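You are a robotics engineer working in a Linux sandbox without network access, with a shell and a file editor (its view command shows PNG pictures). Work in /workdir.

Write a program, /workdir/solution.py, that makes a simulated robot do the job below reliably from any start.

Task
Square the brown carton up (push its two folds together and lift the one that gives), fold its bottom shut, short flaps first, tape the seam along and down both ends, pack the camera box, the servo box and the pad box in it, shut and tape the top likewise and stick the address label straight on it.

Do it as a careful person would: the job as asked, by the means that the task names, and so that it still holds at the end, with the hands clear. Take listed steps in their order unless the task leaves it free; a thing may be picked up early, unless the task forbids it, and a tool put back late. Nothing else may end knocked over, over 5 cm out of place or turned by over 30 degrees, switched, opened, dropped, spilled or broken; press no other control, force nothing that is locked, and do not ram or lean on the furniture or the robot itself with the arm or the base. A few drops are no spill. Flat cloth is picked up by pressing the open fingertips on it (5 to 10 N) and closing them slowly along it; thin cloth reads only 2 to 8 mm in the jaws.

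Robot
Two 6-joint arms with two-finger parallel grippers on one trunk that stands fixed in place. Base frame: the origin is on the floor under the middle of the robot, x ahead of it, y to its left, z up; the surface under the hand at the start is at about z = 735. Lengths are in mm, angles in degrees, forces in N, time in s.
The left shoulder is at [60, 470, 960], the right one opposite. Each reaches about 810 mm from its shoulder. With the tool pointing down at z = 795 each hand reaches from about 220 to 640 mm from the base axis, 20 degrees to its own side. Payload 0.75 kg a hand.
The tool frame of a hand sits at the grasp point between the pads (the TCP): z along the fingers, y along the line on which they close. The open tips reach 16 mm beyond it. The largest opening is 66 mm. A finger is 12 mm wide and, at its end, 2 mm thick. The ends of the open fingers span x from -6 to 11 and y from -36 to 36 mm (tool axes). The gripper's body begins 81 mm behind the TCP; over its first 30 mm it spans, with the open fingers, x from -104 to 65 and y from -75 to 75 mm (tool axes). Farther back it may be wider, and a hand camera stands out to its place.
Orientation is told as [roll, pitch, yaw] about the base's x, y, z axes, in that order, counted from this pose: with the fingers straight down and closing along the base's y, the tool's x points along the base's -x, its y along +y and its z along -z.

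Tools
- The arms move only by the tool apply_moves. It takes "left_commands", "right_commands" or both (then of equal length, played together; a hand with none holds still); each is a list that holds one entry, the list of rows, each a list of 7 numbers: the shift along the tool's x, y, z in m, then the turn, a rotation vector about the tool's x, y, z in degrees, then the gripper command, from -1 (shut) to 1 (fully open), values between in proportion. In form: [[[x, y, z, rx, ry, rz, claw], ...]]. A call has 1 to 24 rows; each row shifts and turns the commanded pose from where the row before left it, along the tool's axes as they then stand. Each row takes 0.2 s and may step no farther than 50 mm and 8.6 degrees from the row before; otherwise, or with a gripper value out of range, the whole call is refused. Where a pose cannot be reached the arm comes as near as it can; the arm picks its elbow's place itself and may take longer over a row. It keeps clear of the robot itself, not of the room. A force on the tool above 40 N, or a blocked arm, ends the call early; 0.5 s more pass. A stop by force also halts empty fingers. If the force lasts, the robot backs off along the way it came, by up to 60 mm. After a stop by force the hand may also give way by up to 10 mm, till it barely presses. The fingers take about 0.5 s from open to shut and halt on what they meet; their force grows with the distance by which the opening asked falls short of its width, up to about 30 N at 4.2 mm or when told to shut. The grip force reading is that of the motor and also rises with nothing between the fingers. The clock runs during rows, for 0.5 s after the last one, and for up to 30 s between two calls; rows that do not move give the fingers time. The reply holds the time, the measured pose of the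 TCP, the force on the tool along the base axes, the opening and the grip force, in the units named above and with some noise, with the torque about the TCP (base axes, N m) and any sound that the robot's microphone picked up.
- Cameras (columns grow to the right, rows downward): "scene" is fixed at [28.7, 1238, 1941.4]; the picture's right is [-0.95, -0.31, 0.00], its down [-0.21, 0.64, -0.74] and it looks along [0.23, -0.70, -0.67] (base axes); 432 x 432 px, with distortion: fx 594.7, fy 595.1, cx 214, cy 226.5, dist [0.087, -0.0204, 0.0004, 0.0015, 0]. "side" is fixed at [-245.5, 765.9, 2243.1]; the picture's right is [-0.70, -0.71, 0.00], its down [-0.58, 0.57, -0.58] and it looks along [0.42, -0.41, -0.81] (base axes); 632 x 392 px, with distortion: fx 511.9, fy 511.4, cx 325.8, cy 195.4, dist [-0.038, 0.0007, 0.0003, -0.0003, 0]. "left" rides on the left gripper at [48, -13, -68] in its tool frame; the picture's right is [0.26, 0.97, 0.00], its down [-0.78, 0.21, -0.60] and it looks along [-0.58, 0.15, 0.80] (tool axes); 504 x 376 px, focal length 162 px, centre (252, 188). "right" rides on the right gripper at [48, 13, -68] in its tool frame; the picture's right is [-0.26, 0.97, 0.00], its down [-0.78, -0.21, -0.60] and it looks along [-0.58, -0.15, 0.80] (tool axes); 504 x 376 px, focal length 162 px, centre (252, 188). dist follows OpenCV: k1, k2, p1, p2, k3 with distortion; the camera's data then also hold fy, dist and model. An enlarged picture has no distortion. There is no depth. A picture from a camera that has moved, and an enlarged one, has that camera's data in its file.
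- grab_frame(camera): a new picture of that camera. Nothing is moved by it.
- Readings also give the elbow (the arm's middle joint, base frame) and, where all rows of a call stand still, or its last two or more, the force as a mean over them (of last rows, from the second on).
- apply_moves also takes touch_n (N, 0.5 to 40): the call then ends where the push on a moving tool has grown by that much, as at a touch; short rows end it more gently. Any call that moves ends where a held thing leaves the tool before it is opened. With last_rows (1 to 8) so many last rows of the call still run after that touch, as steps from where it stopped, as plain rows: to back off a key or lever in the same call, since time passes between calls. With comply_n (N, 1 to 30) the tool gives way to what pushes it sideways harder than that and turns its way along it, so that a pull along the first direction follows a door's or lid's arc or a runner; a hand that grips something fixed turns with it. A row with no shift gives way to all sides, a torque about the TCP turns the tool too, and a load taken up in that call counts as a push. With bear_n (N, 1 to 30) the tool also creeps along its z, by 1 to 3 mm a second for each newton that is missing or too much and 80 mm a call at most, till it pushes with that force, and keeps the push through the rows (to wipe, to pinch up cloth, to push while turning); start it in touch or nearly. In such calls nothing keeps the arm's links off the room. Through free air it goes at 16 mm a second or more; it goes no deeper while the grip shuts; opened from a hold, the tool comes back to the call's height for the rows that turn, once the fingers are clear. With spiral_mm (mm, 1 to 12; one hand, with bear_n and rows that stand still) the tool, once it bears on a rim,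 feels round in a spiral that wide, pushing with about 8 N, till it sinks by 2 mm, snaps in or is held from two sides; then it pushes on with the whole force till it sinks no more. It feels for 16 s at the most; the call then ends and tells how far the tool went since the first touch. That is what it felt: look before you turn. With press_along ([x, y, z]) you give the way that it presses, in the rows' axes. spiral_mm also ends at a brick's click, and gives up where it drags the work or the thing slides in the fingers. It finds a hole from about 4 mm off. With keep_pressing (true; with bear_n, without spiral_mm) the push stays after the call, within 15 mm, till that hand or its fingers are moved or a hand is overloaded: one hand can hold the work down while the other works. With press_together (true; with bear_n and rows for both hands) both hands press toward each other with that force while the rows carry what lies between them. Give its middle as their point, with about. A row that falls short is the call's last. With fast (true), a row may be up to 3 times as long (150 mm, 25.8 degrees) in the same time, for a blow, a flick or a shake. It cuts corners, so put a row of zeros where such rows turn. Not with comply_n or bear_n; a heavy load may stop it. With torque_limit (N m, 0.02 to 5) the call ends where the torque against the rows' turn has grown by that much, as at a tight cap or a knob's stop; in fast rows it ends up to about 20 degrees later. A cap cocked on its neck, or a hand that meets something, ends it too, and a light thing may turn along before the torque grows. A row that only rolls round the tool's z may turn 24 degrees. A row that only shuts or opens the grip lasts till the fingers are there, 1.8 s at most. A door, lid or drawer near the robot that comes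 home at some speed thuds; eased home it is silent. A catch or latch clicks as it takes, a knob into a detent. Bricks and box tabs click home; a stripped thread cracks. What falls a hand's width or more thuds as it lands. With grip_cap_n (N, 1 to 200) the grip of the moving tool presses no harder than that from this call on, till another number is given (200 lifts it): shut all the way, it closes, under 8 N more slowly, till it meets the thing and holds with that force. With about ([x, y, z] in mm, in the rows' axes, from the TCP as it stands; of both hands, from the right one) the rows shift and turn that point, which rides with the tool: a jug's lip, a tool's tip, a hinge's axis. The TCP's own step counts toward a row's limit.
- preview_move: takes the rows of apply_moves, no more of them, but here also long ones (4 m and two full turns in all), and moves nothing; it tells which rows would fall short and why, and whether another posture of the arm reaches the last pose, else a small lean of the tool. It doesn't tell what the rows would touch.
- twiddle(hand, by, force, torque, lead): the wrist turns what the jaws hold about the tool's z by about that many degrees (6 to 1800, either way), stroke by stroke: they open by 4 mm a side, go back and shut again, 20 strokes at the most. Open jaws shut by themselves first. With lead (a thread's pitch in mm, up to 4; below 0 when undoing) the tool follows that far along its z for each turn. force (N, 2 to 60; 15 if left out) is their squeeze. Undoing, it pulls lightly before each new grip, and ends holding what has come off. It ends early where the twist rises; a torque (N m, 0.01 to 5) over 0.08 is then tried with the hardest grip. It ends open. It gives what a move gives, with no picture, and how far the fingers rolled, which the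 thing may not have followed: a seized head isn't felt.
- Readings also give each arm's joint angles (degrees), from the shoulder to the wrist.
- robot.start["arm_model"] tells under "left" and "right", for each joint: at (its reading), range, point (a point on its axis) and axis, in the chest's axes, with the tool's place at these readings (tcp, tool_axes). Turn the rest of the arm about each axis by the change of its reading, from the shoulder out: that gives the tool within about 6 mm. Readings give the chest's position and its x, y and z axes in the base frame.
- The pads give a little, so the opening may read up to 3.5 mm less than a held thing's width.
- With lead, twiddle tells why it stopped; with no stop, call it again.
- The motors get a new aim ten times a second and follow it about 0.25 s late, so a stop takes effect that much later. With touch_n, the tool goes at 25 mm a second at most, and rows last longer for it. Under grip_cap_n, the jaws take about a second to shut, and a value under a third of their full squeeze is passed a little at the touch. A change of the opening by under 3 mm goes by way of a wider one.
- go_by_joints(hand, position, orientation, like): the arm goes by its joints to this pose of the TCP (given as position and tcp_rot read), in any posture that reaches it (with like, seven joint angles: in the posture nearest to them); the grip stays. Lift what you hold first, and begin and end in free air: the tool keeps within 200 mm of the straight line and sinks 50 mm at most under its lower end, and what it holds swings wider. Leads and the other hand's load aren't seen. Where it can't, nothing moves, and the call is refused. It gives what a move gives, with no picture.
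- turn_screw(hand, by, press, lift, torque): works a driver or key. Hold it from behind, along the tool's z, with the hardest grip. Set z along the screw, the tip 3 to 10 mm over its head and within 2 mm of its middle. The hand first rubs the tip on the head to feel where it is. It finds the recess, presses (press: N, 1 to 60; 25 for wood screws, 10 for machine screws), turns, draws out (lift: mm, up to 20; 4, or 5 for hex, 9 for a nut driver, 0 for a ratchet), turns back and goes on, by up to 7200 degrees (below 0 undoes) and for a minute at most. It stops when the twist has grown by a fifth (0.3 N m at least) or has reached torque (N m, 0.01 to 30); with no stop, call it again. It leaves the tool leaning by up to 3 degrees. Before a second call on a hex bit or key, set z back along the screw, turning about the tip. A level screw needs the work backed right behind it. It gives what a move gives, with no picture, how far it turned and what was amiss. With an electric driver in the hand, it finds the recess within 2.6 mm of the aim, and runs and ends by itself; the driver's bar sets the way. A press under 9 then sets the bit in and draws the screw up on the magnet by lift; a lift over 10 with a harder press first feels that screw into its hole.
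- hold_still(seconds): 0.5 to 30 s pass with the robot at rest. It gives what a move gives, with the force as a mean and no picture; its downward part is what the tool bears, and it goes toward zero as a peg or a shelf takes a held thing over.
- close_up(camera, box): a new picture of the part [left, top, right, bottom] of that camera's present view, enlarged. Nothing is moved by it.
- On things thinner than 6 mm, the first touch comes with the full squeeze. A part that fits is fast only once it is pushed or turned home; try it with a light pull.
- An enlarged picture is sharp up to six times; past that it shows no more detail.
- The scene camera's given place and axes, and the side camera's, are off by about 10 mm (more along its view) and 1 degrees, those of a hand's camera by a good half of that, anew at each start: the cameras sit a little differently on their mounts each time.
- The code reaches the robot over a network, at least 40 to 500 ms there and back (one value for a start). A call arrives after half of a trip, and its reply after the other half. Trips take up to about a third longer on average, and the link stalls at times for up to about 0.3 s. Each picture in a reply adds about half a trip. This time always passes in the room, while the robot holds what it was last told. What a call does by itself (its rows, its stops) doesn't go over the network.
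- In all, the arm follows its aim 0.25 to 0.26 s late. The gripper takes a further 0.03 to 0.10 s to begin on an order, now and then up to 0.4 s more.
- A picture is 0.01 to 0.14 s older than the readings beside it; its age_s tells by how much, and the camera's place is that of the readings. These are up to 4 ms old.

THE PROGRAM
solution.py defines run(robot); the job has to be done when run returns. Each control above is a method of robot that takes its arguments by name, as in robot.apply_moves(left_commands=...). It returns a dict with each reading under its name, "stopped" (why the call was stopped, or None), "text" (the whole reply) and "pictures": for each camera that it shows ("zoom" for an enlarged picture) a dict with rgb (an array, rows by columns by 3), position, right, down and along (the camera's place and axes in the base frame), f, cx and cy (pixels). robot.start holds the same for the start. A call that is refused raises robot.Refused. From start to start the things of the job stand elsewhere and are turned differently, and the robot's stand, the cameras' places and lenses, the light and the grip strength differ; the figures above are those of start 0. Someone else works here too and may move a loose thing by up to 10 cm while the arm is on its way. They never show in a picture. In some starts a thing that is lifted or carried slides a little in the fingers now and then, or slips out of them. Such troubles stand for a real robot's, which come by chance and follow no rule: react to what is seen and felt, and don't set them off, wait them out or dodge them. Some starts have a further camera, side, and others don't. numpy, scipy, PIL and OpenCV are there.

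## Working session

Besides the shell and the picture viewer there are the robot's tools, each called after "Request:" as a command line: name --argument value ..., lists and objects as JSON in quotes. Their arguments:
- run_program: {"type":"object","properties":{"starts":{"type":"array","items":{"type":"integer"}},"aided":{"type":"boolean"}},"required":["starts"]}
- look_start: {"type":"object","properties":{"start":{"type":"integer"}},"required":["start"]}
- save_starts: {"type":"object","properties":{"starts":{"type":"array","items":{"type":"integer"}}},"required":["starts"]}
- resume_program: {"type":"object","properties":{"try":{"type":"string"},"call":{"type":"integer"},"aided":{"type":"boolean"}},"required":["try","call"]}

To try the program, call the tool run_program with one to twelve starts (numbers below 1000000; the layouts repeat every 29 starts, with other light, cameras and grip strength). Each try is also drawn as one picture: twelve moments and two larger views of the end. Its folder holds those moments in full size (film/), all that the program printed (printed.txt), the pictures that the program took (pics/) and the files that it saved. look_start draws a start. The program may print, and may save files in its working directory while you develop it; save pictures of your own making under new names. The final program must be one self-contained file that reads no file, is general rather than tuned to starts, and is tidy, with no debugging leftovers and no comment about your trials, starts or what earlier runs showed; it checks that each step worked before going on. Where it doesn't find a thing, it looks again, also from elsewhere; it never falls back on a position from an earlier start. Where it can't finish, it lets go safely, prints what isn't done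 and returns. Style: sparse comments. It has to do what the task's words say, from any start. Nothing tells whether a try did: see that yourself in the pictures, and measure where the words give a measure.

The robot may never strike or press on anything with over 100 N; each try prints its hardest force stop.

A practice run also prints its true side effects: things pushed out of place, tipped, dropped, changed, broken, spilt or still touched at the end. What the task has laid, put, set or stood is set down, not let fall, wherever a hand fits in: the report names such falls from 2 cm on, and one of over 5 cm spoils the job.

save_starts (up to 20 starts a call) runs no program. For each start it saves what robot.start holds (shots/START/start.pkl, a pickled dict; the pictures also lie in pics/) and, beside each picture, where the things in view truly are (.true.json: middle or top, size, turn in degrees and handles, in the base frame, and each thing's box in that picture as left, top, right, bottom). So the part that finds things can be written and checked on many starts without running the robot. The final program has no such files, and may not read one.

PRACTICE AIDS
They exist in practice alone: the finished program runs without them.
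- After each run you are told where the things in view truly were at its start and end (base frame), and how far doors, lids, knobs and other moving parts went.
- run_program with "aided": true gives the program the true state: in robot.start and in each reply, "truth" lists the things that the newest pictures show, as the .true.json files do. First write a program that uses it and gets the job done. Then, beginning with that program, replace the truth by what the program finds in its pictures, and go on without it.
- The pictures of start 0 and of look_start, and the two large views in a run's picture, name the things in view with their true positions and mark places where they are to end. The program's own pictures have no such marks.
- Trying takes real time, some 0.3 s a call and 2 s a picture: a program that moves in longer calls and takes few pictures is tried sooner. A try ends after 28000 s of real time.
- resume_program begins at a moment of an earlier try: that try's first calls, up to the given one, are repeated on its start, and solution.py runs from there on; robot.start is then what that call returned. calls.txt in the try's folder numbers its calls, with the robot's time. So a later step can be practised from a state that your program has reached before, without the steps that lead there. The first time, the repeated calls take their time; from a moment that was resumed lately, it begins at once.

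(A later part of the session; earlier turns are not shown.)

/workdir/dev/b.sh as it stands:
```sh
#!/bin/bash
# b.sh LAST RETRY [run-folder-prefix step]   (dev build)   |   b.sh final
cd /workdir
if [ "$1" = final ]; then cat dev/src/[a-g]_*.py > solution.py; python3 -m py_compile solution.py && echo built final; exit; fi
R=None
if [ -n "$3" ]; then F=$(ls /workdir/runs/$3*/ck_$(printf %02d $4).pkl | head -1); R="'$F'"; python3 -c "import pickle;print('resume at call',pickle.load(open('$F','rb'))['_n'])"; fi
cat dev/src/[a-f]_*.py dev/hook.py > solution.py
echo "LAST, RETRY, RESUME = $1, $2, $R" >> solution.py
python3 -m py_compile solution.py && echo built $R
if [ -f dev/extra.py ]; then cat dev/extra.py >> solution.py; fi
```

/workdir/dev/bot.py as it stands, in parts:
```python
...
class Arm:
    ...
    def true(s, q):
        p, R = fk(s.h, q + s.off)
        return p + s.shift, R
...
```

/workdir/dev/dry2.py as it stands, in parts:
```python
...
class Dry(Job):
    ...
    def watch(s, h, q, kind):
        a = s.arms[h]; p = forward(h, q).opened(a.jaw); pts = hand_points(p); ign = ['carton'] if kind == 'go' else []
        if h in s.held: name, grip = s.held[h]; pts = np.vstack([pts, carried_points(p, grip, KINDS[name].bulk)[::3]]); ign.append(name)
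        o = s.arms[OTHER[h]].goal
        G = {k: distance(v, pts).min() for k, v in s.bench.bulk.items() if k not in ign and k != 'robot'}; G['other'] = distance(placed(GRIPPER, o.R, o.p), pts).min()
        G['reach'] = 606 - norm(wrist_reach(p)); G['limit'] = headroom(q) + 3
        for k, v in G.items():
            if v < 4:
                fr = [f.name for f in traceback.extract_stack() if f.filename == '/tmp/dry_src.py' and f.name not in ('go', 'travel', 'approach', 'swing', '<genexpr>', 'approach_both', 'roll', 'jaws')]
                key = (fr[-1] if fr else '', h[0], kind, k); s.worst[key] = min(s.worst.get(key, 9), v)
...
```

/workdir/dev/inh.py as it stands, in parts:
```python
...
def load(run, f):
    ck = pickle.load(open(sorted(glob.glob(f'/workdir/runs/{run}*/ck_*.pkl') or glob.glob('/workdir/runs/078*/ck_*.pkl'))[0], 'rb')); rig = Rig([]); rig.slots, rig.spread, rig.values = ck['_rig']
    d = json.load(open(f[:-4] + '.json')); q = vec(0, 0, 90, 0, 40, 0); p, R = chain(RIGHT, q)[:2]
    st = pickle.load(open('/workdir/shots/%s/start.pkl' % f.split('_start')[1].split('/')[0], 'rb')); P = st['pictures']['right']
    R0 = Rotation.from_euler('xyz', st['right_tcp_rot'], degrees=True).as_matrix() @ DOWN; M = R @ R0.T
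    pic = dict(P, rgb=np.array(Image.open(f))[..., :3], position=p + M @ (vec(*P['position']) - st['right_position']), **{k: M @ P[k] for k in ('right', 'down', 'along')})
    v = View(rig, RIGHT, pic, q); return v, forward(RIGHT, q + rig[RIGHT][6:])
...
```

```bash
cd /workdir; cat dev/src/e_plan.py; sed -n 1,330p dev/src/f_job.py
```

```text
# ---------------------------------------------------------------- planning

def lack(value, wanted):
    return np.maximum(wanted - value, 0)


def overreach(poses, limit=588):
    return max(lack(limit, norm(wrist_reach(pose))) for pose in poses)


DRIFT = 9  # how far sliding and folding push the carton to the left


def gripping(gun, up=0):
    return GUN_GRIPPED.pose(RIGHT, gun.R, gun.at(up=up), 40)


def overload(*poses):
    """By how many N m the right shoulder, holding the gun, passes what it lifts with ease."""
    loads = []
    for pose in poses:
        q = postures(pose)[0]
        p, R, axes, pivots = chain(RIGHT, q)
        loads.append(6.3 * levers(RIGHT, q)[1] + torques(axes, pivots, p + 60 * R[:, 0], -GUN_WEIGHT * EZ)[1])
    return lack(10.15, max(loads))


def gun_rests(bench, gun, shifts, turns):
    """Places for the gun near a given one, their costs, and the points that gun and hand take up at each."""
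    rests, costs, points = [], [], []
    for far, way, yaw in [(0, 0, 0), *product(shifts, range(-150, -29, 30), turns)]:
        rest = Frame(*(gun.at() + far * level(way))[:2], gun.yaw + yaw, gun.z)
        rests.append(rest)
        points.append(np.vstack([hand_points(gripping(rest)), edge_points(put(GUN_BODY, rest))]))
        crowding = lack(bench.gap(points[-1], 'carton', 'tape gun', *BOXES).min(), 8) + lack(rest.x, bench.edge + 40)
        costs.append((far > 0) * (4 + .1 * far + .1 * abs(yaw) + 3 * crowding))
    return rests, np.array(costs), np.array(points)


def plan_station(bench, gun):
    """Where the carton is to stand for taping and packing, and where the gun is to rest beside it."""
    rests, costs, points = gun_rests(bench, gun, (20, 36, 60, 85), (0, -10, 10))
    costs += [50 * overload(gripping(rest)) for rest in rests]
    envelope, plans = [upright(block(LONG + 2 * CARD, SHORT + 2 * CARD, 220, 100), 0, 0, -70)], []
    for x, y, slant in product(range(365, 446, 10), range(-70, 21, 10), (-4, -1, 2)):
        high = Frame(x, y, heading(vec(x, y, 0) - shoulder(RIGHT)) - 90 + slant, RIM_BOTTOM_UP)
        low = high._replace(z=RIM_UPRIGHT)
        near_end, far_end = rolling(low, GUN_GRIPPED, *NEAR_END), rolling(low, GUN_GRIPPED, *FAR_END)
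        swept = np.vstack([carried_points(far_end, GUN_GRIPPED, GUN_BODY), hand_points(far_end)])
        beside = costs + 2 * lack(distance(put(envelope, high), points).min(1), 15)
        cost = (50 * overload(near_end, far_end) + .25 * overreach([Pose(LEFT, low.at(31, 10, -60), DOWN)], 594)
                + 2 * lack(x, bench.edge + 72) + lack(bench.gap(swept, 'carton', 'tape gun', *BOXES).min(), 15)
                + .01 * abs(x - 400) + .1 * abs(slant))
        plans.append((cost + beside.min(), high.shifted(0, -DRIFT), rests[beside.argmin()]))
    return min(plans)[1:]


def plan_return(bench, home):
    """Where the gun can be left beside the finished carton, as near as may be to where it lay at first."""
    rests, costs, points = gun_rests(bench, home, (18, 28, 38), (0, -10, 10, 20))
    return rests[np.argmin(costs + 3 * lack(distance(bench.bulk['carton'], points).min(1), 15))]


def squaring_poses(flat):
    middle = flat._replace(z=TABLE + CARD + SHORT / 2)
    return ([stopping(flat, LEFT, 25, -15), stopping(flat, LEFT, 90), lifting(flat, RIGHT, 3).moved(32 * flat.e)]
            + [lifting(flat, RIGHT, angle) for angle in (3, 90)] + [straddling(flat, RIGHT, 0, 92)] + clamping(middle, 36, 0))


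def flat_sweep(flat, goal):
    """The room for sliding the flat carton to a goal and for the wall that leans out as it is squared."""
    leaning_wall = put([upright(block(50, 253, 20, 25), -135, 0, 40)], goal)
    return [part for t in (0, .33, .67, 1) for part in put(KINDS['carton'].bulk, flat.toward(goal, t))] + leaning_wall


def plan_flat(bench, flat):
    """Where the flat carton can be squared; its present place, if that will do."""
    boxes, plans = [part for name in BOXES for part in bench.bulk[name]], []
    for goal in [flat] + [Frame(*place) for place in product(range(370, 471, 20), range(30, 241, 15), (-90, -80))]:
        poses = squaring_poses(goal)
        outline = edge_points(flat_sweep(flat, goal)[1:])
        hands = np.vstack([hand_points(pose) for pose in poses])
        cost = (overreach(poses, 585) + lack(goal.x, bench.edge + 95) + 2 * lack(10, abs(goal.yaw + 84))
                + lack(bench.gap(outline, 'carton', 'robot', *BOXES).min(), 12)
                + lack(bench.gap(hands, 'carton', *BOXES).min(), 12)
                + .15 * lack(distance(boxes, np.vstack([outline, hands])).min(), 15)
                + 3 * (goal != flat) + .02 * norm(goal.at() - flat.at()))
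        plans.append((cost, goal))
    return min(plans)[1]


def plan_box(bench, name, place, station, keep_out):
    """The nearest place for a box that is out of the way, in easy reach and can be slid to."""
    solid = bench.bulk[name][0][0]
    radius, outline = norm(solid.half[:2]), edge_points(put([upright(solid, 0, 0, 0)], place))[::4] - place.at()
    shifts = np.array([ZERO] + [far * level(way) for far, way in product(range(25, 201, 15), range(0, 360, 12))])
    goals = place.at() + shifts
    reach = norm((goals - shoulder(LEFT))[:, :2], axis=1)
    room = [bench.gap((place.at() + t * shifts)[:, None] + outline, name).min(1) for t in (0, .25, .5, .75, 1)]
    cost = (lack(580, reach) + lack(reach, 250) + lack(goals[:, 0], bench.edge + radius)
            + lack(norm((goals - station.at())[:, :2], axis=1), 235)
            + 3 * lack(np.min(room[1:], 0), min(8, room[0][0])))
    if keep_out:
        cost += lack(distance(keep_out, goals[:, None] + outline).min(1), 12)
    cost[1:] += 4 + .04 * norm(shifts[1:], axis=1) + .4 * lack(room[-1][1:], 30) + .3 * lack(555, reach[1:])
    return Frame(*goals[cost.argmin()][:2], place.yaw, place.z)


# ---------------------------------------------------------------- the job

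MIDDLE = vec(480, 0, TABLE)
OPEN, TUCKED, SPRUNG, SHUT = (0, 0, 0, 0), (0, 86, 0, 86), (50, 88, 50, 88), (90, 90, 90, 90)
SPREAD = -48, 0, -48, 0


class Workplace(Body):
    """Finds things and gets about between them."""

    def __init__(self, robot):
        super().__init__(robot)
        self.bench, self.places, self.held = Bench(), {}, {}
        self.carton, self.shear, self.flaps = None, 2, OPEN
        self.carton_views = []

    def approach(self, *path):
        """Brings a hand to the first pose of a path, in the posture that suits all of it."""
        hand, jaw = path[0].hand, 66 if path[0].jaw is None else path[0].jaw
        if hand in self.held:
            raise Trouble(f'the {hand} hand is not free')
        if jaw < self.arms[hand].jaw:
            self.jaws(hand, jaw)
        self.travel(hand, easiest_posture(path)[1], self.bench.gap)
        if jaw > self.arms[hand].jaw:
            self.jaws(hand, jaw)

    def approach_both(self, *legs):
        for path in zip(*legs):
            self.approach(*path)

    def rest(self, *hands):
        for hand in hands or SIDE:
            self.approach(resting(hand))

    def note(self, name, place):
        self.places[name] = place
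        self.bench.bulk[name] = put(KINDS[name].bulk, place)
        return place

    def spot(self, name, views, guess=None):
        """A thing's place, near the guess or else anywhere; None if the views do not show it."""
        kind = KINDS[name]

        def shape(x):
            return put(kind.parts, Frame(*x, kind.z))

        if guess is None:
            allowed = self.bench.gap(GRID + (kind.z + 5) * EZ, name, 'unknown') > 5
            guess = search(views, shape, kind.look, kind.yaws, vec(*MIDDLE[:2], kind.z), allowed)
            allowed &= norm(GRID[..., :2] - guess[:2], axis=-1) < 60
            guess = search(views, shape, kind.look, kind.yaws, vec(*guess[:2], kind.z), allowed)
        x, support = fit(views, shape, kind.look, guess[:3], (15, 15, 10))
        within = np.vstack([.6 * solid.points @ axes.T + middle for solid, axes, middle in shape(x)])
        if any(share > .5 and kind.look.colour(view.colours(within)).mean() > .15 for view, share in zip(views, support)):
            return Frame(*x, kind.z)

    def find(self, name, views=None):
        """Looks where the thing was last seen, then all over the table, then from other places."""
        hand, known = KINDS[name].hand, self.places.get(name)
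        place = known and self.spot(name, self.look(known.at(), 320 if name == 'carton' else 190, [hand]), known)
        place = place or self.spot(name, views or self.look(MIDDLE, 750, [hand]))
        for x, y in (340, 340), (300, 500), (440, 200), (300, 150), (480, 440):
            if not place:
                self.approach(lookout(hand, x, y))
                place = self.spot(name, self.look(MIDDLE, 750, [hand]))
        if not place:
            raise Trouble(f'the {name} is nowhere to be seen')
        return self.note(name, place)

    def come_near(self, name, path_to):
        """Hovers at a thing till it is seen to be still there; path_to gives the hand's poses for a place."""
        for _ in range(4):
            place = self.places[name]
            path = path_to(place)
            self.approach(*path)
            if self.find(name).near(place, 10, 8) and norm(self.arms[path[0].hand].goal.p - path[0].p) < 5:
                return self.places[name]
        raise Trouble(f'the {name} does not stay put')

    def fit_carton(self, shape, guesses, spread, height):
        """The best fit from the guesses at the carton's state, of which the first is the likeliest."""
        place, near = self.carton[:3], self.carton._replace(z=height).at()
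        for strayed in False, True:
            if strayed:
                self.approach_both([lookout(hand, 300, 440) for hand in SIDE])
            views = self.look(near, 300)
            if strayed:
                yaws, around = self.carton.yaw + np.arange(-60, 61, 10), norm(GRID - near * (1, 1, 0), axis=-1) < 160
                place = search(views[2:] or views, lambda x: shape(vec(*x, *guesses[0])), CARTON_LOOK, yaws, near, around)
            fits = [fit(views, shape, CARTON_LOOK, (*place, *guess), spread, (28, 16, 8, 4, 2.5)) for guess in guesses]
            x, support = max(fits, key=lambda f: f[1].sum() + .05 * (f is fits[0]))
            if np.sort(support)[-2:].mean() > .35:
                self.bench.bulk['carton'], self.carton_views = shape(x), views
                return x
        raise Trouble('the carton is not as it should be')

    def locate_lying(self, *shears):
        x = self.fit_carton(lying_carton, [[shear] for shear in shears], (20, 20, 8, 15), TABLE + 70)
        self.carton, self.shear = Frame(*x[:3]), x[3]
        return self.carton

    def locate(self, *states):
        """The standing carton's rim; states are the flap angles that it may have."""
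        rim = self.carton.z
        x = self.fit_carton(lambda x: standing_carton(x, rim), [(90, *flaps) for flaps in states or [self.flaps]],
                            (15, 15, 6, 1.5, 8, 8, 8, 8), rim - 40)
        self.carton, self.flaps = Frame(*x[:3], rim), x[4:]
        return self.carton

    def in_hand(self, hand, parts, look, grip):
        """How a held thing has slid in the fingers: along them, across them and in pitch."""
        view, tool = self.view(hand), self.pose(hand)
        fits = [fit([view], lambda x: placed(placed(parts, *grip.slid(*x)), tool.R, tool.p), look,
                    (0, 0, pitch, 0), (6, 3, 6, 3), (12, 8, 4, 2, 1)) for pitch in (0, -12, 12, -24)]
        x, support = max(fits, key=lambda f: f[1][0] - .003 * abs(f[0][2]))
        return x[:3] if support[0] > .35 else ZERO


class Job(Workplace):
    def __init__(self, robot):
        super().__init__(robot)
        self.station = self.gun_home = self.gun_rest = None
        self.overfold = 134

    def attempt(self, step, *arguments):
        for tries_left in (2, 1, 0):
            try:
                return step(*arguments)
            except Trouble:
                self.let_go()
                if not tries_left:
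                    raise

    def let_go(self):
        """Backs both hands off, sets down what they hold and parks them."""
        for hand, action in product(SIDE, (self.back_off, self.set_down, self.set_down, self.rest)):
            with suppress(Trouble):
                action(hand)

    def back_off(self, hand):
        if hand not in self.held:
            now = self.arms[hand].goal
            self.go(within_reach(now.moved(45 * EZ - 25 * now.R[:, 2])), speed=80)

    def set_down(self, hand):
        name, _ = self.held.get(hand, (None, None))
        if name == 'label':
            self.lay_label()
        elif name and self.opening(hand) > 12:
            self.put_gun() if name == 'tape gun' else self.put_box_back()
        self.forget_load(hand)

    def forget_load(self, hand):
        self.held.pop(hand, None)
        self.arms[hand].weight, self.arms[hand].contact = 0, TIP

    # Getting ready

    def calibrate(self):
        """Fits the errors of arms and cameras to many views of the flat carton."""
        kind = KINDS['carton']

        def shape(x):
            return put(kind.parts, Frame(*x))

        for hand in SIDE:
            self.approach(lookout(hand))
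        guess = search(self.look(MIDDLE, 750), shape, kind.look, kind.yaws, MIDDLE, GRID[..., 0] < 700)
        target = Frame(*guess).at(SHORT / 2)
        before, views = self.look(target, 300), []
        for hand in SIDE:
            for q in calibration_postures(hand, target, self.bench.gap):
                self.travel(hand, q, self.bench.gap)
                views.append(self.view(hand))
            self.approach(lookout(hand))
        views = before + views + self.look(target, 300)
        self.rig.values[:] = 0
        x, support = fit(views, shape, kind.look, guess, (30, 30, 8), (55, 40, 25, 12, 6, 3, 2), self.rig)
        if np.median(support) < .4 or np.abs(support[:len(before)] - support[-len(before):]).max() > .3:
            self.rig.values[:] = 0
            raise Trouble('the views of the carton disagree')
        self.note('carton', Frame(*x))
        return views

    def survey(self):
        self.bench, self.places = Bench(), {}
        views = self.calibrate()
        overview = self.look(MIDDLE, 750)
        for name in 'tape gun', 'label', *BOXES:
            self.find(name, overview)
        self.bench.map(views + overview)
        self.gun_home = self.places['tape gun']
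        self.station, self.gun_rest = plan_station(self.bench, self.gun_home)

    def nudge_gun(self):
        if self.places['tape gun'].near(self.gun_rest, 10, 6):
            return
        grip = self.grip_gun()
        self.go(self.arms[RIGHT].goal.moved(12 * EZ), grip.pose(RIGHT, self.gun_rest.R, self.gun_rest.at(up=12)), speed=50)
        self.lower_gun(grip)
        self.approach(lookout(RIGHT))

    def slide_box(self, name, keep_out=()):
        """Draws a box out of the way and into reach, with the fingertips on its top."""
        top = BOXES[name][2] / 2

        def press(place, up, force=0):
            return pressing(LEFT, place.at(up=top + up) - 7 * way, force, 26)

        for _ in range(5):
            place = self.places[name]
            goal = plan_box(self.bench, name, place, self.station, keep_out)
            if goal.near(place, 1, 1):
                return
            way = unit(goal.at() - place.at())
            self.approach(press(place, 60), press(place, 0), press(goal, 0))
            if self.find(name).near(place, 8, 10):
                self.go(press(place, 8))
                self.go(press(place, 1), press(place, -1, 4), speed=30)
                self.go(press(goal, -1, 4), speed=60)
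                self.go(press(goal, 3), press(goal, 70), speed=80)
                self.note(name, goal)
                self.jaws(LEFT, 66)
                self.find(name)

    def make_room(self):
        """Moves the boxes and the flat carton to where the work needs them."""
        for _ in range(4):
            flat = self.places['carton']
            goal = plan_flat(self.bench, flat)
            hands = [part for pose in squaring_poses(goal) for part in placed(GRIPPER + FINGERS, pose.R, pose.p)]
            for name in sorted(BOXES, key=lambda name: -self.places[name].y):
                self.slide_box(name, flat_sweep(flat, goal) + hands)
            if flat.near(goal, 10, 4):
                break
            self.approach_both(dragging(flat, 70), dragging(flat, 0), dragging(goal, 0))
            if self.find('carton').near(flat, 10, 4):
                self.go(dragging(flat, 12))
                self.go(dragging(flat, 2), dragging(flat, -1, 6), speed=30)
                self.go(*[dragging(flat.toward(goal, t), -1, 6) for t in (.25, .5, .75, 1)], speed=60)
                self.go(dragging(goal, 3), dragging(goal, 80), speed=80)
                self.note('carton', goal)
            self.rest()
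            self.find('carton')
        self.carton = self.places['carton']

    # Making the carton up

    def pry(self, hand):
        """Pushes the folds together and, if the one on this hand's side gives, lifts it."""
        self.make_room()
        flat, stop = self.carton if hand == RIGHT else self.carton.shifted(SHORT, 0, 180), OTHER[hand]
        apart = [stopping(flat, stop, 0, -18), lifting(flat, hand, 2.5).moved(30 * flat.e)]
        above = [pose.moved(55 * EZ) for pose in apart]
        squeeze = [[stopping(flat, stop, 0, 7), lifting(flat, hand, angle)] for angle in (2.5, 2.5, 7, 11, 15, 20, 25)]
        rise = [[stopping(flat, stop, angle), lifting(flat, hand, angle)] for angle in range(30, 96, 5)]
        self.approach_both(above, apart, rise[-1])
        if not self.find('carton').near(self.carton, 5, 2):
            return
        self.go([pose.moved(10 * EZ) for pose in apart], speed=60)
        self.trim(*SIDE)
        self.go(apart, *squeeze, speed=28)
        x, support = fit(self.look(flat.at(75, 0, 30), 300), lying_carton, CARTON_LOOK, (*flat[:3], 22), (4, 4, 2, 15))
        if x[3] < 12 or support.max() < .4:
            self.go(*squeeze[:1:-1], apart, above, speed=60)
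            self.rest()
            self.find('carton')
            return
        self.go(*rise, speed=80)
        self.carton = flat._replace(yaw=self.carton.yaw)
        self.wait(4)
        self.go(*rise[:3:-1], [stopping(flat, stop, 50, -20), lifting(flat, hand, 35)], speed=80)
        self.go([above[0], lifting(flat, hand, 35).moved(50 * flat.e)])
        self.rest()
        self.locate_lying(90 + 45 * SIDE[hand], 90 + 65 * SIDE[hand], 90 + 88 * SIDE[hand])

    def bend_past_square(self):
        """Bends the open tube so far that it springs back to square."""
        hand = RIGHT if self.shear < 90 else LEFT
        flat, stop, start = self.carton.shifted(0, 0, 180 * (hand == LEFT)), OTHER[hand], 90 - abs(self.shear - 90)
        slant = easiest((0, -.2, .2, .7), lambda slant: [[straddling(flat, hand, slant, a)] for a in (start - 8, 70, 92)])
        apart = [stopping(flat, stop, start, -20), straddling(flat, hand, slant, start, off=45)]
        rise = [[stopping(flat, stop, angle), straddling(flat, hand, slant, angle, force)]
                for angle, force in zip(np.linspace(start, 92, 10), np.linspace(0, 12, 10))]
        over = [shearing(flat, stop, angle, 0, force) for angle, force in np.linspace((92, 12), (self.overfold, 5), 9)]
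        away = rise[-1][0].moved(25 * EZ - 60 * flat.e)
        self.approach(apart[0].moved(50 * EZ), apart[0], rise[-1][0], away, over[0], over[-1])
        self.approach(apart[1].moved(20 * EZ), apart[1], rise[-1][1])
        self.go(apart, speed=80)
        self.go(*rise, speed=60)
        self.go(away, away.moved(150 * EZ), shearing(flat, stop, 92, 30), shearing(flat, stop, 92, 10))
        self.go(shearing(flat, stop, 92, 1), over[0], speed=30)
        self.go(straddling(flat, hand, slant, 92))
        self.jaws(hand, 66)
        self.go(straddling(flat, hand, slant, 92, off=70).opened(66), speed=80)
        self.go(*over, speed=60)
        self.wait(8)
        self.go(*[shearing(flat, stop, angle, up) for angle, up in np.linspace((self.overfold, 0), (100, 12), 7)], speed=50)
        self.go(shearing(flat, stop, 100, 70))
        self.rest()
        self.locate_lying(90, 70, 110, self.shear)
        self.overfold = np.clip(self.overfold + (self.shear - 90) * SIDE[hand], 120, 150)

    def square(self):
        for hand in RIGHT, RIGHT, RIGHT, LEFT, RIGHT, LEFT, RIGHT, LEFT:
            if abs(self.shear - 90) < 5:
                return
            if sin(self.shear) < .4:
                self.pry(hand)
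            else:
                self.bend_past_square()
        raise Trouble('the carton does not stay square')

    def check_squeeze(self):
        """Hands that have lost the carton between them come closer than they are meant to."""
        spans = [norm(left.p - right.p) for left, right in (map(self.pose, SIDE), (arm.goal for arm in self.arms.values()))]
        if spans[0] < spans[1] - 5:
            raise Trouble('the carton is not firm between the hands')

    def tip_over(self):
        middle = self.carton.shifted(SHORT / 2 * cos(self.shear))._replace(z=TABLE + CARD + SHORT / 2)
        goal = Frame(max(self.station.x, self.bench.edge + 90), self.station.y + 30, -90, RIM_BOTTOM_UP)
        high, down = goal._replace(z=TABLE + 172), goal._replace(z=goal.z - 51)

        def clamp(frame, roll, up=0):
            return clamping(frame._replace(z=frame.z + up), roll, -3, 10)

        carry = [clamp(middle, 36, 65)] + [clamp(high, roll) for roll in (26, 6, -14, -34, -54)]
        self.approach_both(clamping(middle._replace(z=middle.z + 50), 36, 50), clamping(middle, 36, 25), *carry)
```

```bash
cd /workdir; sed -n 331,720p dev/src/f_job.py; cat dev/src/g_run.py; cat dev/hook.py
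```

```text
        self.go(clamping(middle, 36, 25), clamping(middle, 36, 8))
        self.trim(*SIDE)
        self.go(clamping(middle, 36, 0), clamp(middle, 36), clamp(middle, 36, 15), speed=30)
        self.check_squeeze()
        self.go(*carry, speed=100)
        self.carton, self.flaps = goal, OPEN
        self.go(clamp(down, -54), speed=50)
        self.go(clamping(down, -54, 0), clamping(down, -54, 15), speed=40)
        self.go(clamping(down._replace(z=down.z + 80), -30, 100))
        self.rest()

    def stand_up(self):
        """Tips the tube over so that its bottom flaps point up."""
        if self.carton.z == TABLE:
            self.locate_lying(90, 65, 115)
            self.square()
            self.tip_over()
        self.locate()

    def fold_short_flaps(self):
        """Bends each in while the other hand backs the carton, then both well past level, so that they stay down."""
        rim, before = self.carton, self.flaps

        def both(*at):
            return [tucking(rim, hand, *at) for hand in SIDE]

        deep = [both(*at) for at in ((33, 0), (24, -22), (18, -34), (12, -42))]
        self.approach_both(both(-42, 95, 22), both(-25, -8, 22), both(10, 50, 22), *deep)
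        for hand in RIGHT, LEFT:
            backing = [tucking(rim, OTHER[hand], *at, 22) for at in ((-30, 60), (-25, -8), (-6, -8))]
            self.go([tucking(rim, hand, -30, 55, 22), backing[0]], *backing[1:], speed=80)
            self.go(*[tucking(rim, hand, *at) for at in ((10, 50, 22), (32, 25), (33, 0))], speed=50)
            self.go([tucking(rim, hand, 15, 70, 22), backing[1]], [tucking(rim, hand, -30, 70, 22), backing[0]], speed=100)
        self.go(both(0, 70), both(33, 50), deep[0], speed=80)
        self.go(*deep[1:], speed=40)
        self.wait(8)
        self.go(both(30, -5), both(20, 95), speed=100)
        self.rest()
        self.locate((before[0], 86, before[2], 86), (before[0], 15, before[2], 86), (before[0], 86, before[2], 15), before)
        if min(self.flaps[1::2]) < 55:
            raise Trouble('a short flap still stands')

    def go_to_station(self):
        """Slides and turns the carton by an upright long flap."""
        goal = self.station._replace(z=self.carton.z)
        for _ in range(3):
            rim = self.carton
            if rim.near(goal, 10, 4):
                return
            way = [pinching(rim.toward(goal, t), 2, 0) for t in np.linspace(0, 1, 8)]
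            self.approach(pinching(rim, 70, 44), *way)
            self.go(pinching(rim, 0, 44), speed=80)
            self.jaws(LEFT, 0)
            self.go(*way, speed=80)
            self.jaws(LEFT, 40)
            self.go(pinching(goal, 70, 40))
            self.carton = goal
            self.rest(LEFT)
            self.locate()
        if not self.carton.near(goal, 25, 8):
            raise Trouble('the carton cannot be moved into place')

    def fold_long_flaps(self):
        rim, before = self.carton, self.flaps
        start = min(*before[::2], 0) - 25
        above = [pose.moved(60 * EZ) for pose in folding(rim, start, 92)]
        self.approach_both(above, folding(rim, start, 65), folding(rim, 94))
        self.go(folding(rim, start, 90), folding(rim, start + 5, 65), speed=80)
        self.go(*[folding(rim, angle) for angle in np.linspace(start + 15, 94, 12)], speed=60)
        self.wait(5)
        self.go(folding(rim, 60), folding(rim, 0, 80), speed=100)
        self.rest()
        self.locate(SPRUNG, (0, 86, 0, 86), before)
        if min(self.flaps[::2]) < 30:
            raise Trouble('a long flap does not stay folded')

    def turn_over(self):
        rim = self.carton
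        middle = rim._replace(z=rim.z - 56.5)
        high, down = self.station._replace(yaw=rim.yaw, z=TABLE + 185), self.station._replace(yaw=rim.yaw, z=TABLE + 56)

        def pinch(frame, roll, tilt, up=0):
            return flipping(frame._replace(z=frame.z + up), roll, tilt, -1, 10)

        above = flipping(middle._replace(z=middle.z + 60), 0, 25, 45)
        carry = [pinch(middle, 0, 20, 20)] + [pinch(high, roll, 12 * cos(roll)) for roll in range(0, 181, 15)]
        carry += [pinch(down, 180, -30, 24)]
        self.approach_both(above, pinch(middle, 0, 25), *carry)
        self.go(flipping(middle, 0, 25, 25), flipping(middle, 0, 25, 6))
        self.go(flipping(middle, 0, 25, 0), pinch(middle, 0, 25), speed=30)
        self.go(*carry, speed=100)
        self.carton, self.flaps = down._replace(z=RIM_UPRIGHT), OPEN
        self.go(pinch(down, 180, -32), speed=30)
        self.go(flipping(down._replace(z=down.z + 2), 180, -32, 3), flipping(down._replace(z=down.z + 9), 180, -32, 25), speed=40)
        self.go(flipping(down._replace(z=down.z + 110), 180, -15, 60))
        self.rest()
        self.locate()

    # Taping

    def grip_gun(self):
        gun = self.come_near('tape gun', lambda gun: [gripping(gun, 90), gripping(gun), gripping(gun, 180)])
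        self.go(gripping(gun, 30), speed=100)
        self.trim(RIGHT)
        self.go(gripping(gun), speed=60)
        if not 17 < self.jaws(RIGHT, 0) < 26:
            self.jaws(RIGHT, 40)
            raise Trouble('the handle is not between the fingers')
        self.held[RIGHT] = 'tape gun', GUN_GRIPPED
        self.arms[RIGHT].weight = GUN_WEIGHT
        return GUN_GRIPPED

    def gun_grip(self):
        """How the gun now sits in the hand."""
        grip = self.held[RIGHT][1]
        slip = self.in_hand(RIGHT, GUN_RED, HELD_GUN_LOOK, grip)
        if np.abs(slip).max() > 1.2:
            grip = grip.slid(*slip)
            self.held[RIGHT] = 'tape gun', grip
        self.arms[RIGHT].contact = grip.p + grip.R @ GUN_ROLLER
        return grip

    def lower_gun(self, grip):
        down = grip.pose(RIGHT, self.gun_rest.R, self.gun_rest.at())
        self.go(down.moved(10 * EZ), speed=100)
        self.go(down.moved(-3 * EZ), speed=25)
        self.forget_load(RIGHT)
        self.go(down.moved(-EZ), speed=25)
        self.jaws(RIGHT, 40)
        self.note('tape gun', self.gun_rest)
        self.go(down.moved(130 * EZ))

    def take_gun(self):
        grip, rim = self.grip_gun(), self.carton
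        self.go(self.arms[RIGHT].goal.moved(180 * EZ), speed=100)
        stations = (170, 70, 0), FAR_END, (125, 12, 0), (0, 12, 12), (-125, 12, 58), NEAR_END
        self.swing(RIGHT, WRIST_OVER, easiest_posture([rolling(rim, grip, *at) for at in stations])[1])

    def put_gun(self):
        grip, rim, hand = self.gun_grip(), self.carton, self.arms[RIGHT].goal
        over = grip.pose(RIGHT, self.gun_rest.R, self.gun_rest.at(up=180))
        if hand.R[2, 2] > -.7:
            along = (hand.p + hand.R @ self.arms[RIGHT].contact - rim.at()) @ rim.e
            self.roll((np.clip(1.3 * along, -180, 170), 70, 0), (170, 70, 0), speed=120)
            self.swing(RIGHT, WRIST_OVER, postures(over)[0])
            grip = self.gun_grip()
        self.go(grip.pose(RIGHT, self.gun_rest.R, self.gun_rest.at(up=40)))
        self.lower_gun(grip)

    def roll(self, *stations, push=ZERO, twist=0, deeper=ZERO, speed=25):
        """Moves the roller through (along, up, lean) stations."""
        poses = [rolling(self.carton, self.held[RIGHT][1], *at, push, twist) for at in stations]
        self.go(*[pose._replace(p=pose.p + deeper) for pose in poses], speed=speed)

    def lay(self, *stations, push, twist=0, speed=25):
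        """Rolls over a stretch, bearing down more each time, till the tape is heard to run."""
        for extra in 0, 3.5, 7:
            if extra:
                self.roll(stations[0], deeper=-3 * unit(push))
            self.heard.clear()
            self.roll(*stations, push=push, twist=twist, deeper=extra * unit(push), speed=speed)
            if 'snap' in self.heard:
                raise Trouble('the tape has parted')
            if 'rip' in self.heard:
                return
        raise Trouble('the tape does not take')

    def tape_far_end(self):
        _, low, lean = FAR_END
        self.roll((160, 40, -5), FAR_END, speed=150)
        self.gun_grip()
        self.roll((135, low, lean), speed=50)
        self.roll((125, low, lean))
        self.lay(*[(125, up, lean) for up in np.linspace(low, -7, 7)], push=-5.5 * self.carton.e, twist=-5)
        self.roll((127, -7, lean))
        self.roll((127, 18, -20), (105, 18, 0), speed=40)

    def tape_seam(self):
        rim, push = self.carton, -8 * EZ
        self.gun_grip()
        self.roll((105, 12, 0))
        self.lay((105, 10, 0), (85, 10, 4), (65, 10, 8), push=push)
        self.go(holding(rim, 0), holding(rim, 40).moved(-15 * rim.e), speed=60)
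        self.go(steadying(rim, 60).moved(70 * rim.w - 40 * rim.e))
        for stretch in ((65, 8), (20, 11)), ((20, 11), (-30, 14)), ((-30, 14), (-70, 19)):
            self.lay(*[(along, 10, lean) for along, lean in stretch], push=push, speed=40)
        self.go(steadying(rim, 30), steadying(rim, 0), steadying(rim, -2, 15), speed=80)
        self.lay((-70, 10, 19), (-105, 10, 25), push=push, speed=40)

    def tape_near_end(self):
        """Rolls the tape down the near wall and draws it over the blade."""
        _, low, lean = NEAR_END
        self.roll((-108, 14, 30), (-130, 14, 50), (-130, -16, lean), speed=40)
        self.gun_grip()
        self.roll((-125, -16, lean))
        self.lay(*[(-125, up, lean) for up in np.linspace(-16, low, 7)], push=5 * self.carton.e, twist=7)
        self.roll((-132, low, lean), speed=40)
        for along, lean in zip(range(-145, -251, -15), (48, 38, 30, 24, 20, 17, 15, 15)):
            self.roll((along, low, lean), speed=60)
            if 'snap' in self.heard:
                return
        raise Trouble('the tape is not cut')

    def is_taped(self):
        """Whether the flaps are down and the tape's hue stands out from the card on top and at both ends."""
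        self.approach(inspecting(self.carton))
        rim = self.locate(SHUT, SPRUNG)
        patches = [(rim.at(along, 0, CARD), EZ) for along in (-75, 0, 75)]
        patches += [(rim.at(end * (END + CARD / 2), 0, -25), end * rim.e) for end in (-1, 1)]
        contrasts = [max(strip_contrast(view, *patch, rim.w) for view in self.carton_views) for patch in patches]
        return min(self.flaps[::2]) > 78 and min(contrasts) > .05

    def tape(self, last):
        rim = self.locate(self.flaps, SPRUNG, SHUT)
        if min(self.flaps[::2]) > 70 and self.is_taped():
            return
        self.take_gun()
        self.approach(holding(rim, 90), holding(rim, 0))
        self.go(holding(rim, 10), speed=60)
        self.go(holding(rim, -1, 19), speed=30)
        self.tape_far_end()
        self.tape_seam()
        self.tape_near_end()
        self.go(steadying(rim, 0), steadying(rim, 60).moved(60 * rim.w))
        self.rest(LEFT)
        if last:
            self.bench.bulk['carton'] = standing_carton(vec(*rim[:3], 90, *SHUT), rim.z)
            self.gun_rest = plan_return(self.bench, self.gun_home)
        self.put_gun()
        if not self.is_taped():
            raise Trouble('the tape does not run along the seam and down both ends')

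    # Packing

    def spread_long_flaps(self):
        rim = self.carton
        self.approach_both(spreading(rim, 8, 130), spreading(rim, 10), spreading(rim, -90))
        self.go(spreading(rim, 9, 90), spreading(rim, 10), speed=100)
        self.go(*[spreading(rim, angle) for angle in range(-10, -91, -10)], speed=60)
        self.wait(5)
        self.go(spreading(rim, -55), spreading(rim, -28, 60), spreading(rim, 0, 110), speed=100)
        self.rest()
        self.locate(SPREAD, OPEN)
        if max(self.flaps[::2]) > -25:
            raise Trouble('a long flap does not stay open')

    def plan_pick(self, name, place):
        """The grip and the hand's poses, from above the box to its seat."""
        _, width, height = BOXES[name]
        plans = []
        for grip, yaw in product(box_grips(name, height), (0, 180)):
            R, jaw = turn(yaw * EZ) @ place.R, min(66, width + 18)
            above, down, lifted = (within_reach(grip.pose(LEFT, R, place.at(up=up), jaw), limit=596) for up in (65, 0, 190))
            path = [above, down, lifted, *packing(self.carton, name, grip, height)]
            room = self.bench.gap(hand_points(down), name).min()
            present = norm(turn_between(self.arms[LEFT].goal.R, above.R)) < 15
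            plans.append((min(easiest_posture(path)[0], 20) - lack(room, 8) + 15 * present, grip, path))
        return max(plans, key=lambda plan: plan[0])[1:]

    def put_box_back(self):
        name, grip = self.held[LEFT]
        place, now = self.places[name], self.arms[LEFT].goal
        over, down = (within_reach(grip.pose(LEFT, place.R, place.at(up=up)), limit=596) for up in (190, 0))
        self.go(within_reach(now.moved((over.p - now.p) * EZ)), over, down.moved(20 * EZ))
        self.go(down, speed=30)
        self.forget_load(LEFT)
        self.jaws(LEFT, 66)
        self.go(down.moved(80 * EZ))

    def pack(self, name):
        _, width, height = BOXES[name]
        kind, rim = KINDS[name], self.locate()
        self.find(name)
        self.slide_box(name)
        place = self.come_near(name, lambda place: self.plan_pick(name, place)[1])
        grip, path = self.plan_pick(name, place)
        self.go(path[1].moved(25 * EZ), speed=100)
        self.trim(LEFT)
        self.go(path[1], speed=50)
        if abs(self.jaws(LEFT, 0) - width + 1.5) > 5:
            self.jaws(LEFT, path[1].jaw)
            raise Trouble(f'the {name} is not between the fingers')
        self.held[LEFT] = name, grip
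        self.note(name, place._replace(yaw=heading((path[1].R @ grip.R)[:, 0])))
        self.go(path[2].opened(0), *packing(rim, name, grip, height)[:2])
        self.go(packing(rim, name, grip, height)[2], speed=80)
        look = kind.look._replace(outside=neither(kind.look.inside, black))
        grip = grip.slid(*self.in_hand(LEFT, kind.parts, look, grip))
        way = packing(rim, name, grip, height)
        self.go(way[3], speed=60)
        self.trim(LEFT)
        self.go(way[4], speed=40)
        self.jaws(LEFT, width + 5)
        del self.held[LEFT], self.bench.bulk[name]
        self.go(*way[3:0:-1], speed=100)
        self.jaws(LEFT, 66)
        along, across, _ = SEATS[name]
        seat = rim.shifted(along, across, 90)
        _, support = fit([self.view(LEFT)], lambda x: put(kind.parts, Frame(*x, FLOOR + height / 2)), kind.look, seat[:3], (8, 8, 6))
        self.rest(LEFT)
        if support.max() < .2:
            raise Trouble(f'the {name} is not in the carton')

    # The label

    def take_label(self):
        """Peels the label off its feeder by its free edge."""
        def way(label, grip):
            return ([label_pinch(label, grip, *at) for at in ((-75, 70, 58, 24), (-40, 0), (-80, 130))]
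                    + [label_pinch(label_seat(self.carton), grip, *at) for at in LAYING])

        label = self.find('label')
        roll = easiest((0, 180), lambda roll: [[pose] for pose in way(label, roll)])
        label = self.come_near('label', lambda label: way(label, roll))
        self.go(label_pinch(label, roll, -65, 0))
        self.trim(RIGHT)
        self.go(label_pinch(label, roll, -40, 0), speed=40)
        self.jaws(RIGHT, 0)
        self.go(label_pinch(label, roll, -60, 12), label_pinch(label, roll, -80, 60), speed=40)
        self.held[RIGHT] = 'label', roll
        self.go(label_pinch(label, roll, -80, 130), label_pinch(label_seat(self.carton), roll, *LAYING[0]))
        if self.spot('label', self.look(label.at(), 150, [RIGHT]), label):
            self.forget_load(RIGHT)
            raise Trouble('the label has stayed on its feeder')

    def lay_label(self):
        """Lays the label down, the far edge first, and draws the fingers away from it."""
        way = [label_pinch(label_seat(self.carton), self.held[RIGHT][1], *at) for at in LAYING]
        self.forget_load(RIGHT)
        self.go(way[1])
        self.go(*way[2:-1], speed=30)
        self.go(way[-1], speed=80)
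        self.rest(RIGHT)

    def label_on(self, rim):
        """The label's place along and across the carton's top and its skew; None if it is not there."""
        top, views = rim._replace(z=rim.z + CARD), self.look(rim.at(), 170)
        fits = [fit(views, lambda x: put(LABEL, top.shifted(*x)), LABEL_LOOK, (along, LABEL_SEAT[1], 0), (15, 10, 8),
                    (24, 12, 6, 3)) for along in LABEL_SEAT[0] + vec(0, -30, 30)]
        x, support = max(fits, key=lambda f: f[1].sum())
        return x if support.max() > .45 else None

    def stick_label(self):
        rim = self.locate(SHUT)
        if self.label_on(rim) is None:
            self.take_label()
            self.lay_label()
        place = self.label_on(rim)
        if place is not None:
            spots = [place[:2] + (along, across) for along in (42, 21, 0, -21, -42) for across in (0, 27, -27)]
            self.approach(dabbing(rim, *spots[0], 70), *[dabbing(rim, *spot, 0) for spot in spots[2::6]])
            self.dab(rim, *spots)
            self.go(self.arms[LEFT].goal.moved(15 * EZ), dabbing(rim, 30, 60, 80))
            self.rest(LEFT)
            place = self.label_on(rim)
        if place is None or abs(place[2]) > 6:
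            raise Trouble('the label does not lie straight on the top')

    def dab(self, rim, *spots):
        """Presses each spot, and stays on the last."""
        legs = [pose for spot in spots for pose in (dabbing(rim, *spot, 12), dabbing(rim, *spot, 2), dabbing(rim, *spot, -1, 8),
                                                   dabbing(rim, *spot, -1, 8), dabbing(rim, *spot, 2), dabbing(rim, *spot, 12))]
        self.go(self.arms[LEFT].goal.moved(12 * EZ), *legs[:-2], speed=50)

    def steps(self):
        return [('survey the bench', self.survey), ('make room for the carton', self.nudge_gun), ('lay the carton ready', self.make_room),
                ('square the carton', self.square), ('stand it bottom up', self.stand_up),
                ('fold the short bottom flaps', self.fold_short_flaps), ('move it beside the gun', self.go_to_station),
                ('fold the long bottom flaps', self.fold_long_flaps), ('tape the bottom', self.tape, False),
                ('turn it upright', self.turn_over), ('line it up', self.go_to_station), ('open the top', self.spread_long_flaps),
                *[(f'pack the {name}', self.pack, name) for name in BOXES],
                ('fold the short top flaps', self.fold_short_flaps), ('fold the long top flaps', self.fold_long_flaps),
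                ('tape the top', self.tape, True), ('stick the label on', self.stick_label)]


def run(robot):
    job = Job(robot)
    steps = job.steps()
    for i, (_, *step) in enumerate(steps):
        try:
            job.attempt(*step)
        except Trouble as trouble:
            print(f'Stopped, as {trouble}. Not done: ' + '; '.join(name for name, *_ in steps[i:]) + '.')
            return
    print('The carton is packed, taped and labelled.')


# ---- development wrapper ----
import pickle, traceback, time, json
from PIL import Image
np.set_printoptions(precision=1, suppress=True, linewidth=220)
def log(*a):
    with open('log.txt', 'a') as f: print(*a, file=f)
def short(v):
    if isinstance(v, Frame): return '(%.0f %.0f %.1f)' % v[:3]
    if isinstance(v, np.ndarray): return str(v)
    return str(v)
STATE = dict(n=0, pics=0, T={})
_call = Body.call
def call(self, control, **kw):
    t = time.time()
    try: r = _call(self, control, **kw)
    except Trouble as e: log('   REFUSED', control, str(e)[:200]); raise
    STATE['n'] += 1
    for th in r.get('truth') or []: STATE['T'][th['name'].replace('brown carton ', '')] = dict(th, n=STATE['n'])
    if control in ('apply_moves', 'go_by_joints'):
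        hands = [kw['hand']] if 'hand' in kw else [h for h in SIDE if h + '_commands' in kw]
        heard = re.findall(r'heard: (.*)', r['text']); s = ''
        for h in hands:
            p, g = self.pose(h), self.arms[h].goal
            s += ' %s %s e%s r%.1f F%s o%.1f' % (h[0], g.p.round().astype(int), p.p - g.p, norm(turn_between(p.R, g.R)), np.round(r[h + '_force']).astype(int), self.opening(h))
        log('  .', STATE['n'], '%.0fs' % r['time_s'], control[0], s, ('HEARD ' + ','.join(heard)) if heard else '', ('STOP ' + r['stopped'][:150]) if r['stopped'] else '', ('REACH ' + ' '.join(l for l in r['text'].split('\n') if 'reach' in l)[:160]) if 'reach' in r['text'] else '')
    return r
Body.call = call
def truth(name):
    T = STATE['T']; t = T.get({'carton': 'brown carton', 'tape gun': 'red tape gun', 'label': 'address label'}.get(name, name))
    if not t or STATE['n'] - t['n'] > 6: return ''
    out = 'TRUE %s %s tilt %s' % (t['centre'], t['yaw'], t['tilt'])
    if name == 'carton':
        if t['tilt'] > 60 and 'left wall' in T:
            yaw = t['yaw']; sg = -1 if yaw > 45 else 1; f = Frame(*t['centre'][:2], yaw - 180 * (sg < 0)); th = T['left wall']['now']
            out = 'TRUE (%.0f %.0f %.0f) z%.0f' % (*f.at(sg * 76.75 * cos(th), 76.75 * sin(th))[:2], f.yaw, t['centre'][2])
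        out += ' ' + ' '.join('%s%s=%.0f' % (k[0], k.split()[1][0].upper(), v['now']) for k, v in sorted(T.items()) if 'now' in v and 'punch' not in k and (abs(v['now']) > 2 and 'flap' in k or k == 'left wall') and STATE['n'] - v['n'] < 7)
    return out
_fit = fit
def fit(views, shape, look, guess, spread, *a):
    x, support = _fit(views, shape, look, guess, spread, *a)
    STATE.setdefault('fits', []).append((views, shape(x), look, support, x))
    if len(views) < 9: log('     fit', x, (support * 100).astype(int))
    else: log('     fit', x, (support * 100).astype(int), views[0].rig.values)
    return x, support
def picture(tag):
    fits = STATE.pop('fits', [])
    if not fits: return
    views, parts, look, support, x = max([f for f in fits if f[0] is fits[-1][0]], key=lambda f: f[3].sum())
    ims = []
    for v in views[:4]:
        k = 480 / v.size[0]; im = cv2.resize(np.clip(v.rgb, 0, 255).astype('u1'), None, fx=k, fy=k, interpolation=cv2.INTER_AREA)
        v.place(np.zeros(6)); i, uv, n, z = v.outline(parts); ok = v.match(parts, look, 3)[0]
        for j, p in zip(i, uv): cv2.circle(im, tuple((((p + .5) * k - .5) * 16).astype(int).tolist()), 16, (0, 255, 0) if j in ok else (255, 0, 255), -1, cv2.LINE_AA, 4)
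        ims.append(np.pad(im[:480], ((0, max(0, 480 - len(im))), (0, 0), (0, 0))))
    Image.fromarray(np.hstack(ims)).save('v%04d_%s.jpg' % (STATE['n'], tag.replace(' ', '_')), quality=85)
def traced(cls, method, show):
    f = getattr(cls, method)
    def g(self, *a, **k):
        try: out = f(self, *a, **k)
        except Trouble as e:
            log('   TROUBLE in', method, str(e)[:200]); picture(method + '_failed'); raise
        show(self, out, *a); return out
    setattr(cls, method, g)
traced(Workplace, 'find', lambda s, o, name, *a: (log('   find', name, short(o), truth(name)), picture(name)))
traced(Workplace, 'locate', lambda s, o, *a: (log('   locate', short(o), np.array(s.flaps), truth('carton')), picture('carton')))
traced(Workplace, 'locate_lying', lambda s, o, *a: (log('   lying', short(o), '%.1f' % s.shear, truth('carton')), picture('lying')))
traced(Workplace, 'in_hand', lambda s, o, *a: (log('   in_hand', o), picture('inhand')))
traced(Job, 'label_on', lambda s, o, *a: (log('   label_on', o, truth('label')), picture('label')))
traced(Job, 'calibrate', lambda s, o: (log('   calibrated', short(s.places['carton']), truth('carton')), picture('cal')))
traced(Job, 'survey', lambda s, o: log('   plan', short(s.station), short(s.gun_rest), 'edge', s.bench.edge))
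for _n in ('plan_flat', 'plan_box'):
    def _w(f, n):
        def g(*a):
            o = f(*a); log('   ' + n, a[1] if n == 'plan_box' else '', short(o)); return o
        return g
    globals()[_n] = _w(globals()[_n], _n)
_sc = strip_contrast
def strip_contrast(view, *a):
    o = _sc(view, *a); STATE.setdefault('sc', []).append(int(o * 100)); return o
traced(Job, 'is_taped', lambda s, o: log('   is_taped', o, np.reshape(STATE.pop('sc'), (5, -1)).tolist()))
import os
def slow(n, cams=(), point=None, radius=200):
    """split moves into n-row calls, with pictures"""
    send = Body.send
    def g(self, tracks):
        for i in range(0, max(map(len, tracks.values())), n):
            send(self, {h: t[i:i + n] for h, t in tracks.items()})
            ims = []
            for c in cams:
                if c in SIDE: ims.append(self.view(c).rgb)
            if any(c not in SIDE for c in cams): ims += [v.rgb for v in self.look(point if point is not None else self.pose(list(tracks)[-1]).p, radius, ()) if v.camera in cams]
            if ims:
                Image.fromarray(np.hstack([cv2.resize(np.clip(im, 0, 255).astype('u1'), (int(im.shape[1] * 376 / im.shape[0]), 376)) for im in ims])).save('s%04d.jpg' % STATE['n'], quality=85)
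                log('      ', truth('carton'))
    Body.send = g
    return lambda: setattr(Body, 'send', send)
def run(robot):
    job = Job(robot); first = 0
    if RESUME:
        ck = pickle.load(open(RESUME, 'rb')); first = ck.pop('_i'); STATE['n'] = ck.pop('_n')
        job.rig.slots, job.rig.spread, job.rig.values = ck.pop('_rig')
        job.fixed = []
        for d in ck.pop('_fixed'): v = View.__new__(View); vars(v).update(d, rig=job.rig); job.fixed.append(v)
        for h, d in ck.pop('_arms').items(): d['command'] = Pose(*d['command']); vars(job.arms[h]).update(d)
        b = ck.pop('_bench'); job.bench.field, job.bench.edge = b[:2]; job.bench.bulk = {}
        for k, parts in b[2].items():
            job.bench.bulk[k] = []
            for d, R, t in parts: s = Solid.__new__(Solid); vars(s).update(d); job.bench.bulk[k].append((s, R, t))
        un = lambda v: Frame(*v[1:]) if isinstance(v, tuple) and len(v) and isinstance(v[0], str) and v[0] == 'F' else {k: un(x) for k, x in v.items()} if isinstance(v, dict) else v
        vars(job).update(un(ck))
    steps = job.steps()
    for i, (name, step, *args) in list(enumerate(steps))[first:LAST + 1]:
        log('===== %d %s, call %d, %.0fs, cpu %.0f' % (i, name, STATE['n'], job.reply['time_s'], time.process_time()))
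        def logged(*a):
            try: return step(*a)
            except Trouble as e: log('   TROUBLE', str(e)[:200], [f'{f.name}:{f.lineno}' for f in traceback.extract_tb(e.__traceback__)][1:4]); picture('trouble'); raise
        try: job.attempt(logged, *args) if RETRY else logged(*args)
        except Trouble: log('===== FAILED', name); return
        except Exception: log('===== CRASH', traceback.format_exc()); return
        picture('end%d' % i)
        pk = lambda v: ('F', *map(float, v)) if isinstance(v, Frame) else {k: pk(x) for k, x in v.items()} if isinstance(v, dict) else v
        ck = pk({k: v for k, v in vars(job).items() if k not in ('robot', 'reply', 'rig', 'fixed', 'arms', 'bench', 'carton_views')})
        ck.update(_i=i + 1, _n=STATE['n'], _rig=(job.rig.slots, job.rig.spread, job.rig.values), _fixed=[{k: x for k, x in vars(v).items() if k != 'rig'} for v in job.fixed],
                  _arms={h: {k: tuple(x) if k == 'command' else x for k, x in vars(a).items() if k != 'rig'} for h, a in job.arms.items()},
                  _bench=(job.bench.field.astype('f4'), job.bench.edge, {k: [(vars(s), R, t) for s, R, t in p] for k, p in job.bench.bulk.items()}))
        pickle.dump(ck, open('ck_%02d.pkl' % (i + 1), 'wb'))
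    log('===== END call %d, %.0fs' % (STATE['n'], job.reply['time_s']))
```

```bash
cd /workdir; sed -i "s/if h in s.held: name, grip/if h in s.held and s.held[h][0] != 'label': name, grip/" dev/dry2.py; nproc; (for n in 0 4 1 9 6 10; do timeout 500 python3 dev/dry2.py $n & done; wait) 2>&1 | cut -c1-900; dev/b.sh 20 1
```

```text
2
## 1 edge 212 station (np.float64(360.0414046602843), np.float64(2.489185646219884), np.float64(-33.43255724645934)) 596s | 1 tape->(511,-151) | 2 carton->(370,180) pad->(514,375) | 17 tape->(511,-149)
## 10 edge 235 station (np.float64(359.96973873857957), np.float64(-7.463006876712144), np.float64(-33.98099754545547)) 602s | 1 tape->(434,-203) | 2 carton->(370,210) pad->(542,343)
## 0 edge 235 station (np.float64(359.8963766042315), np.float64(-17.413030974855296), np.float64(-34.54610858390779)) 594s | 2 carton->(370,180) camera->(595,410) servo->(536,304)
## 4 edge 335 station (np.float64(399.40029704380936), np.float64(-27.04580206949004), np.float64(-38.47617956136137)) 611s | 1 tape->(534,-203) | 2 carton->(450,195) camera->(609,468) servo->(410,438) pad->(519,411) | 17 tape->(544,-186)
## 6 edge 335 station (np.float64(409.14989917563554), np.float64(-46.83932162899001), np.float64(-40.5424465148954)) 576s | 2 carton->(430,195) pad->(605,354) | 8 take_gun/r/go/label=-28 put_gun/r/go/label=-34 lower_gun/r/go/label=-35 | 17 take_gun/r/go/label=-28 put_gun/r/go/label=-34 lower_gun/r/go/label=-35
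## 9 edge 335 station (np.float64(399.47516511980706), np.float64(-17.104660410364687), np.float64(-37.86989764584402)) 605s | 1 tape->(523,-193) | 2 carton->(470,180) camera->(447,407) servo->(496,516) pad->(606,390) | 17 tape->(556,-152)
built None
```

```bash
cd /workdir; python3 - <<'E'
import json,glob
for n in (6,):
    T={}
    for f in glob.glob(f'shots/{n}/pics/*.true.json'):
        for t in json.load(open(f))['things']: T[t['name']]=t
    for k,t in T.items(): print(k,t['centre'],t.get('yaw'))
E
```

```text
brown carton [535.0, 175.0, 737.0] -90.0
camera box [591.0, 466.0, 752.0] -102.0
Traceback (most recent call last):
  File "<stdin>", line 6, in <module>
KeyError: 'centre'
```

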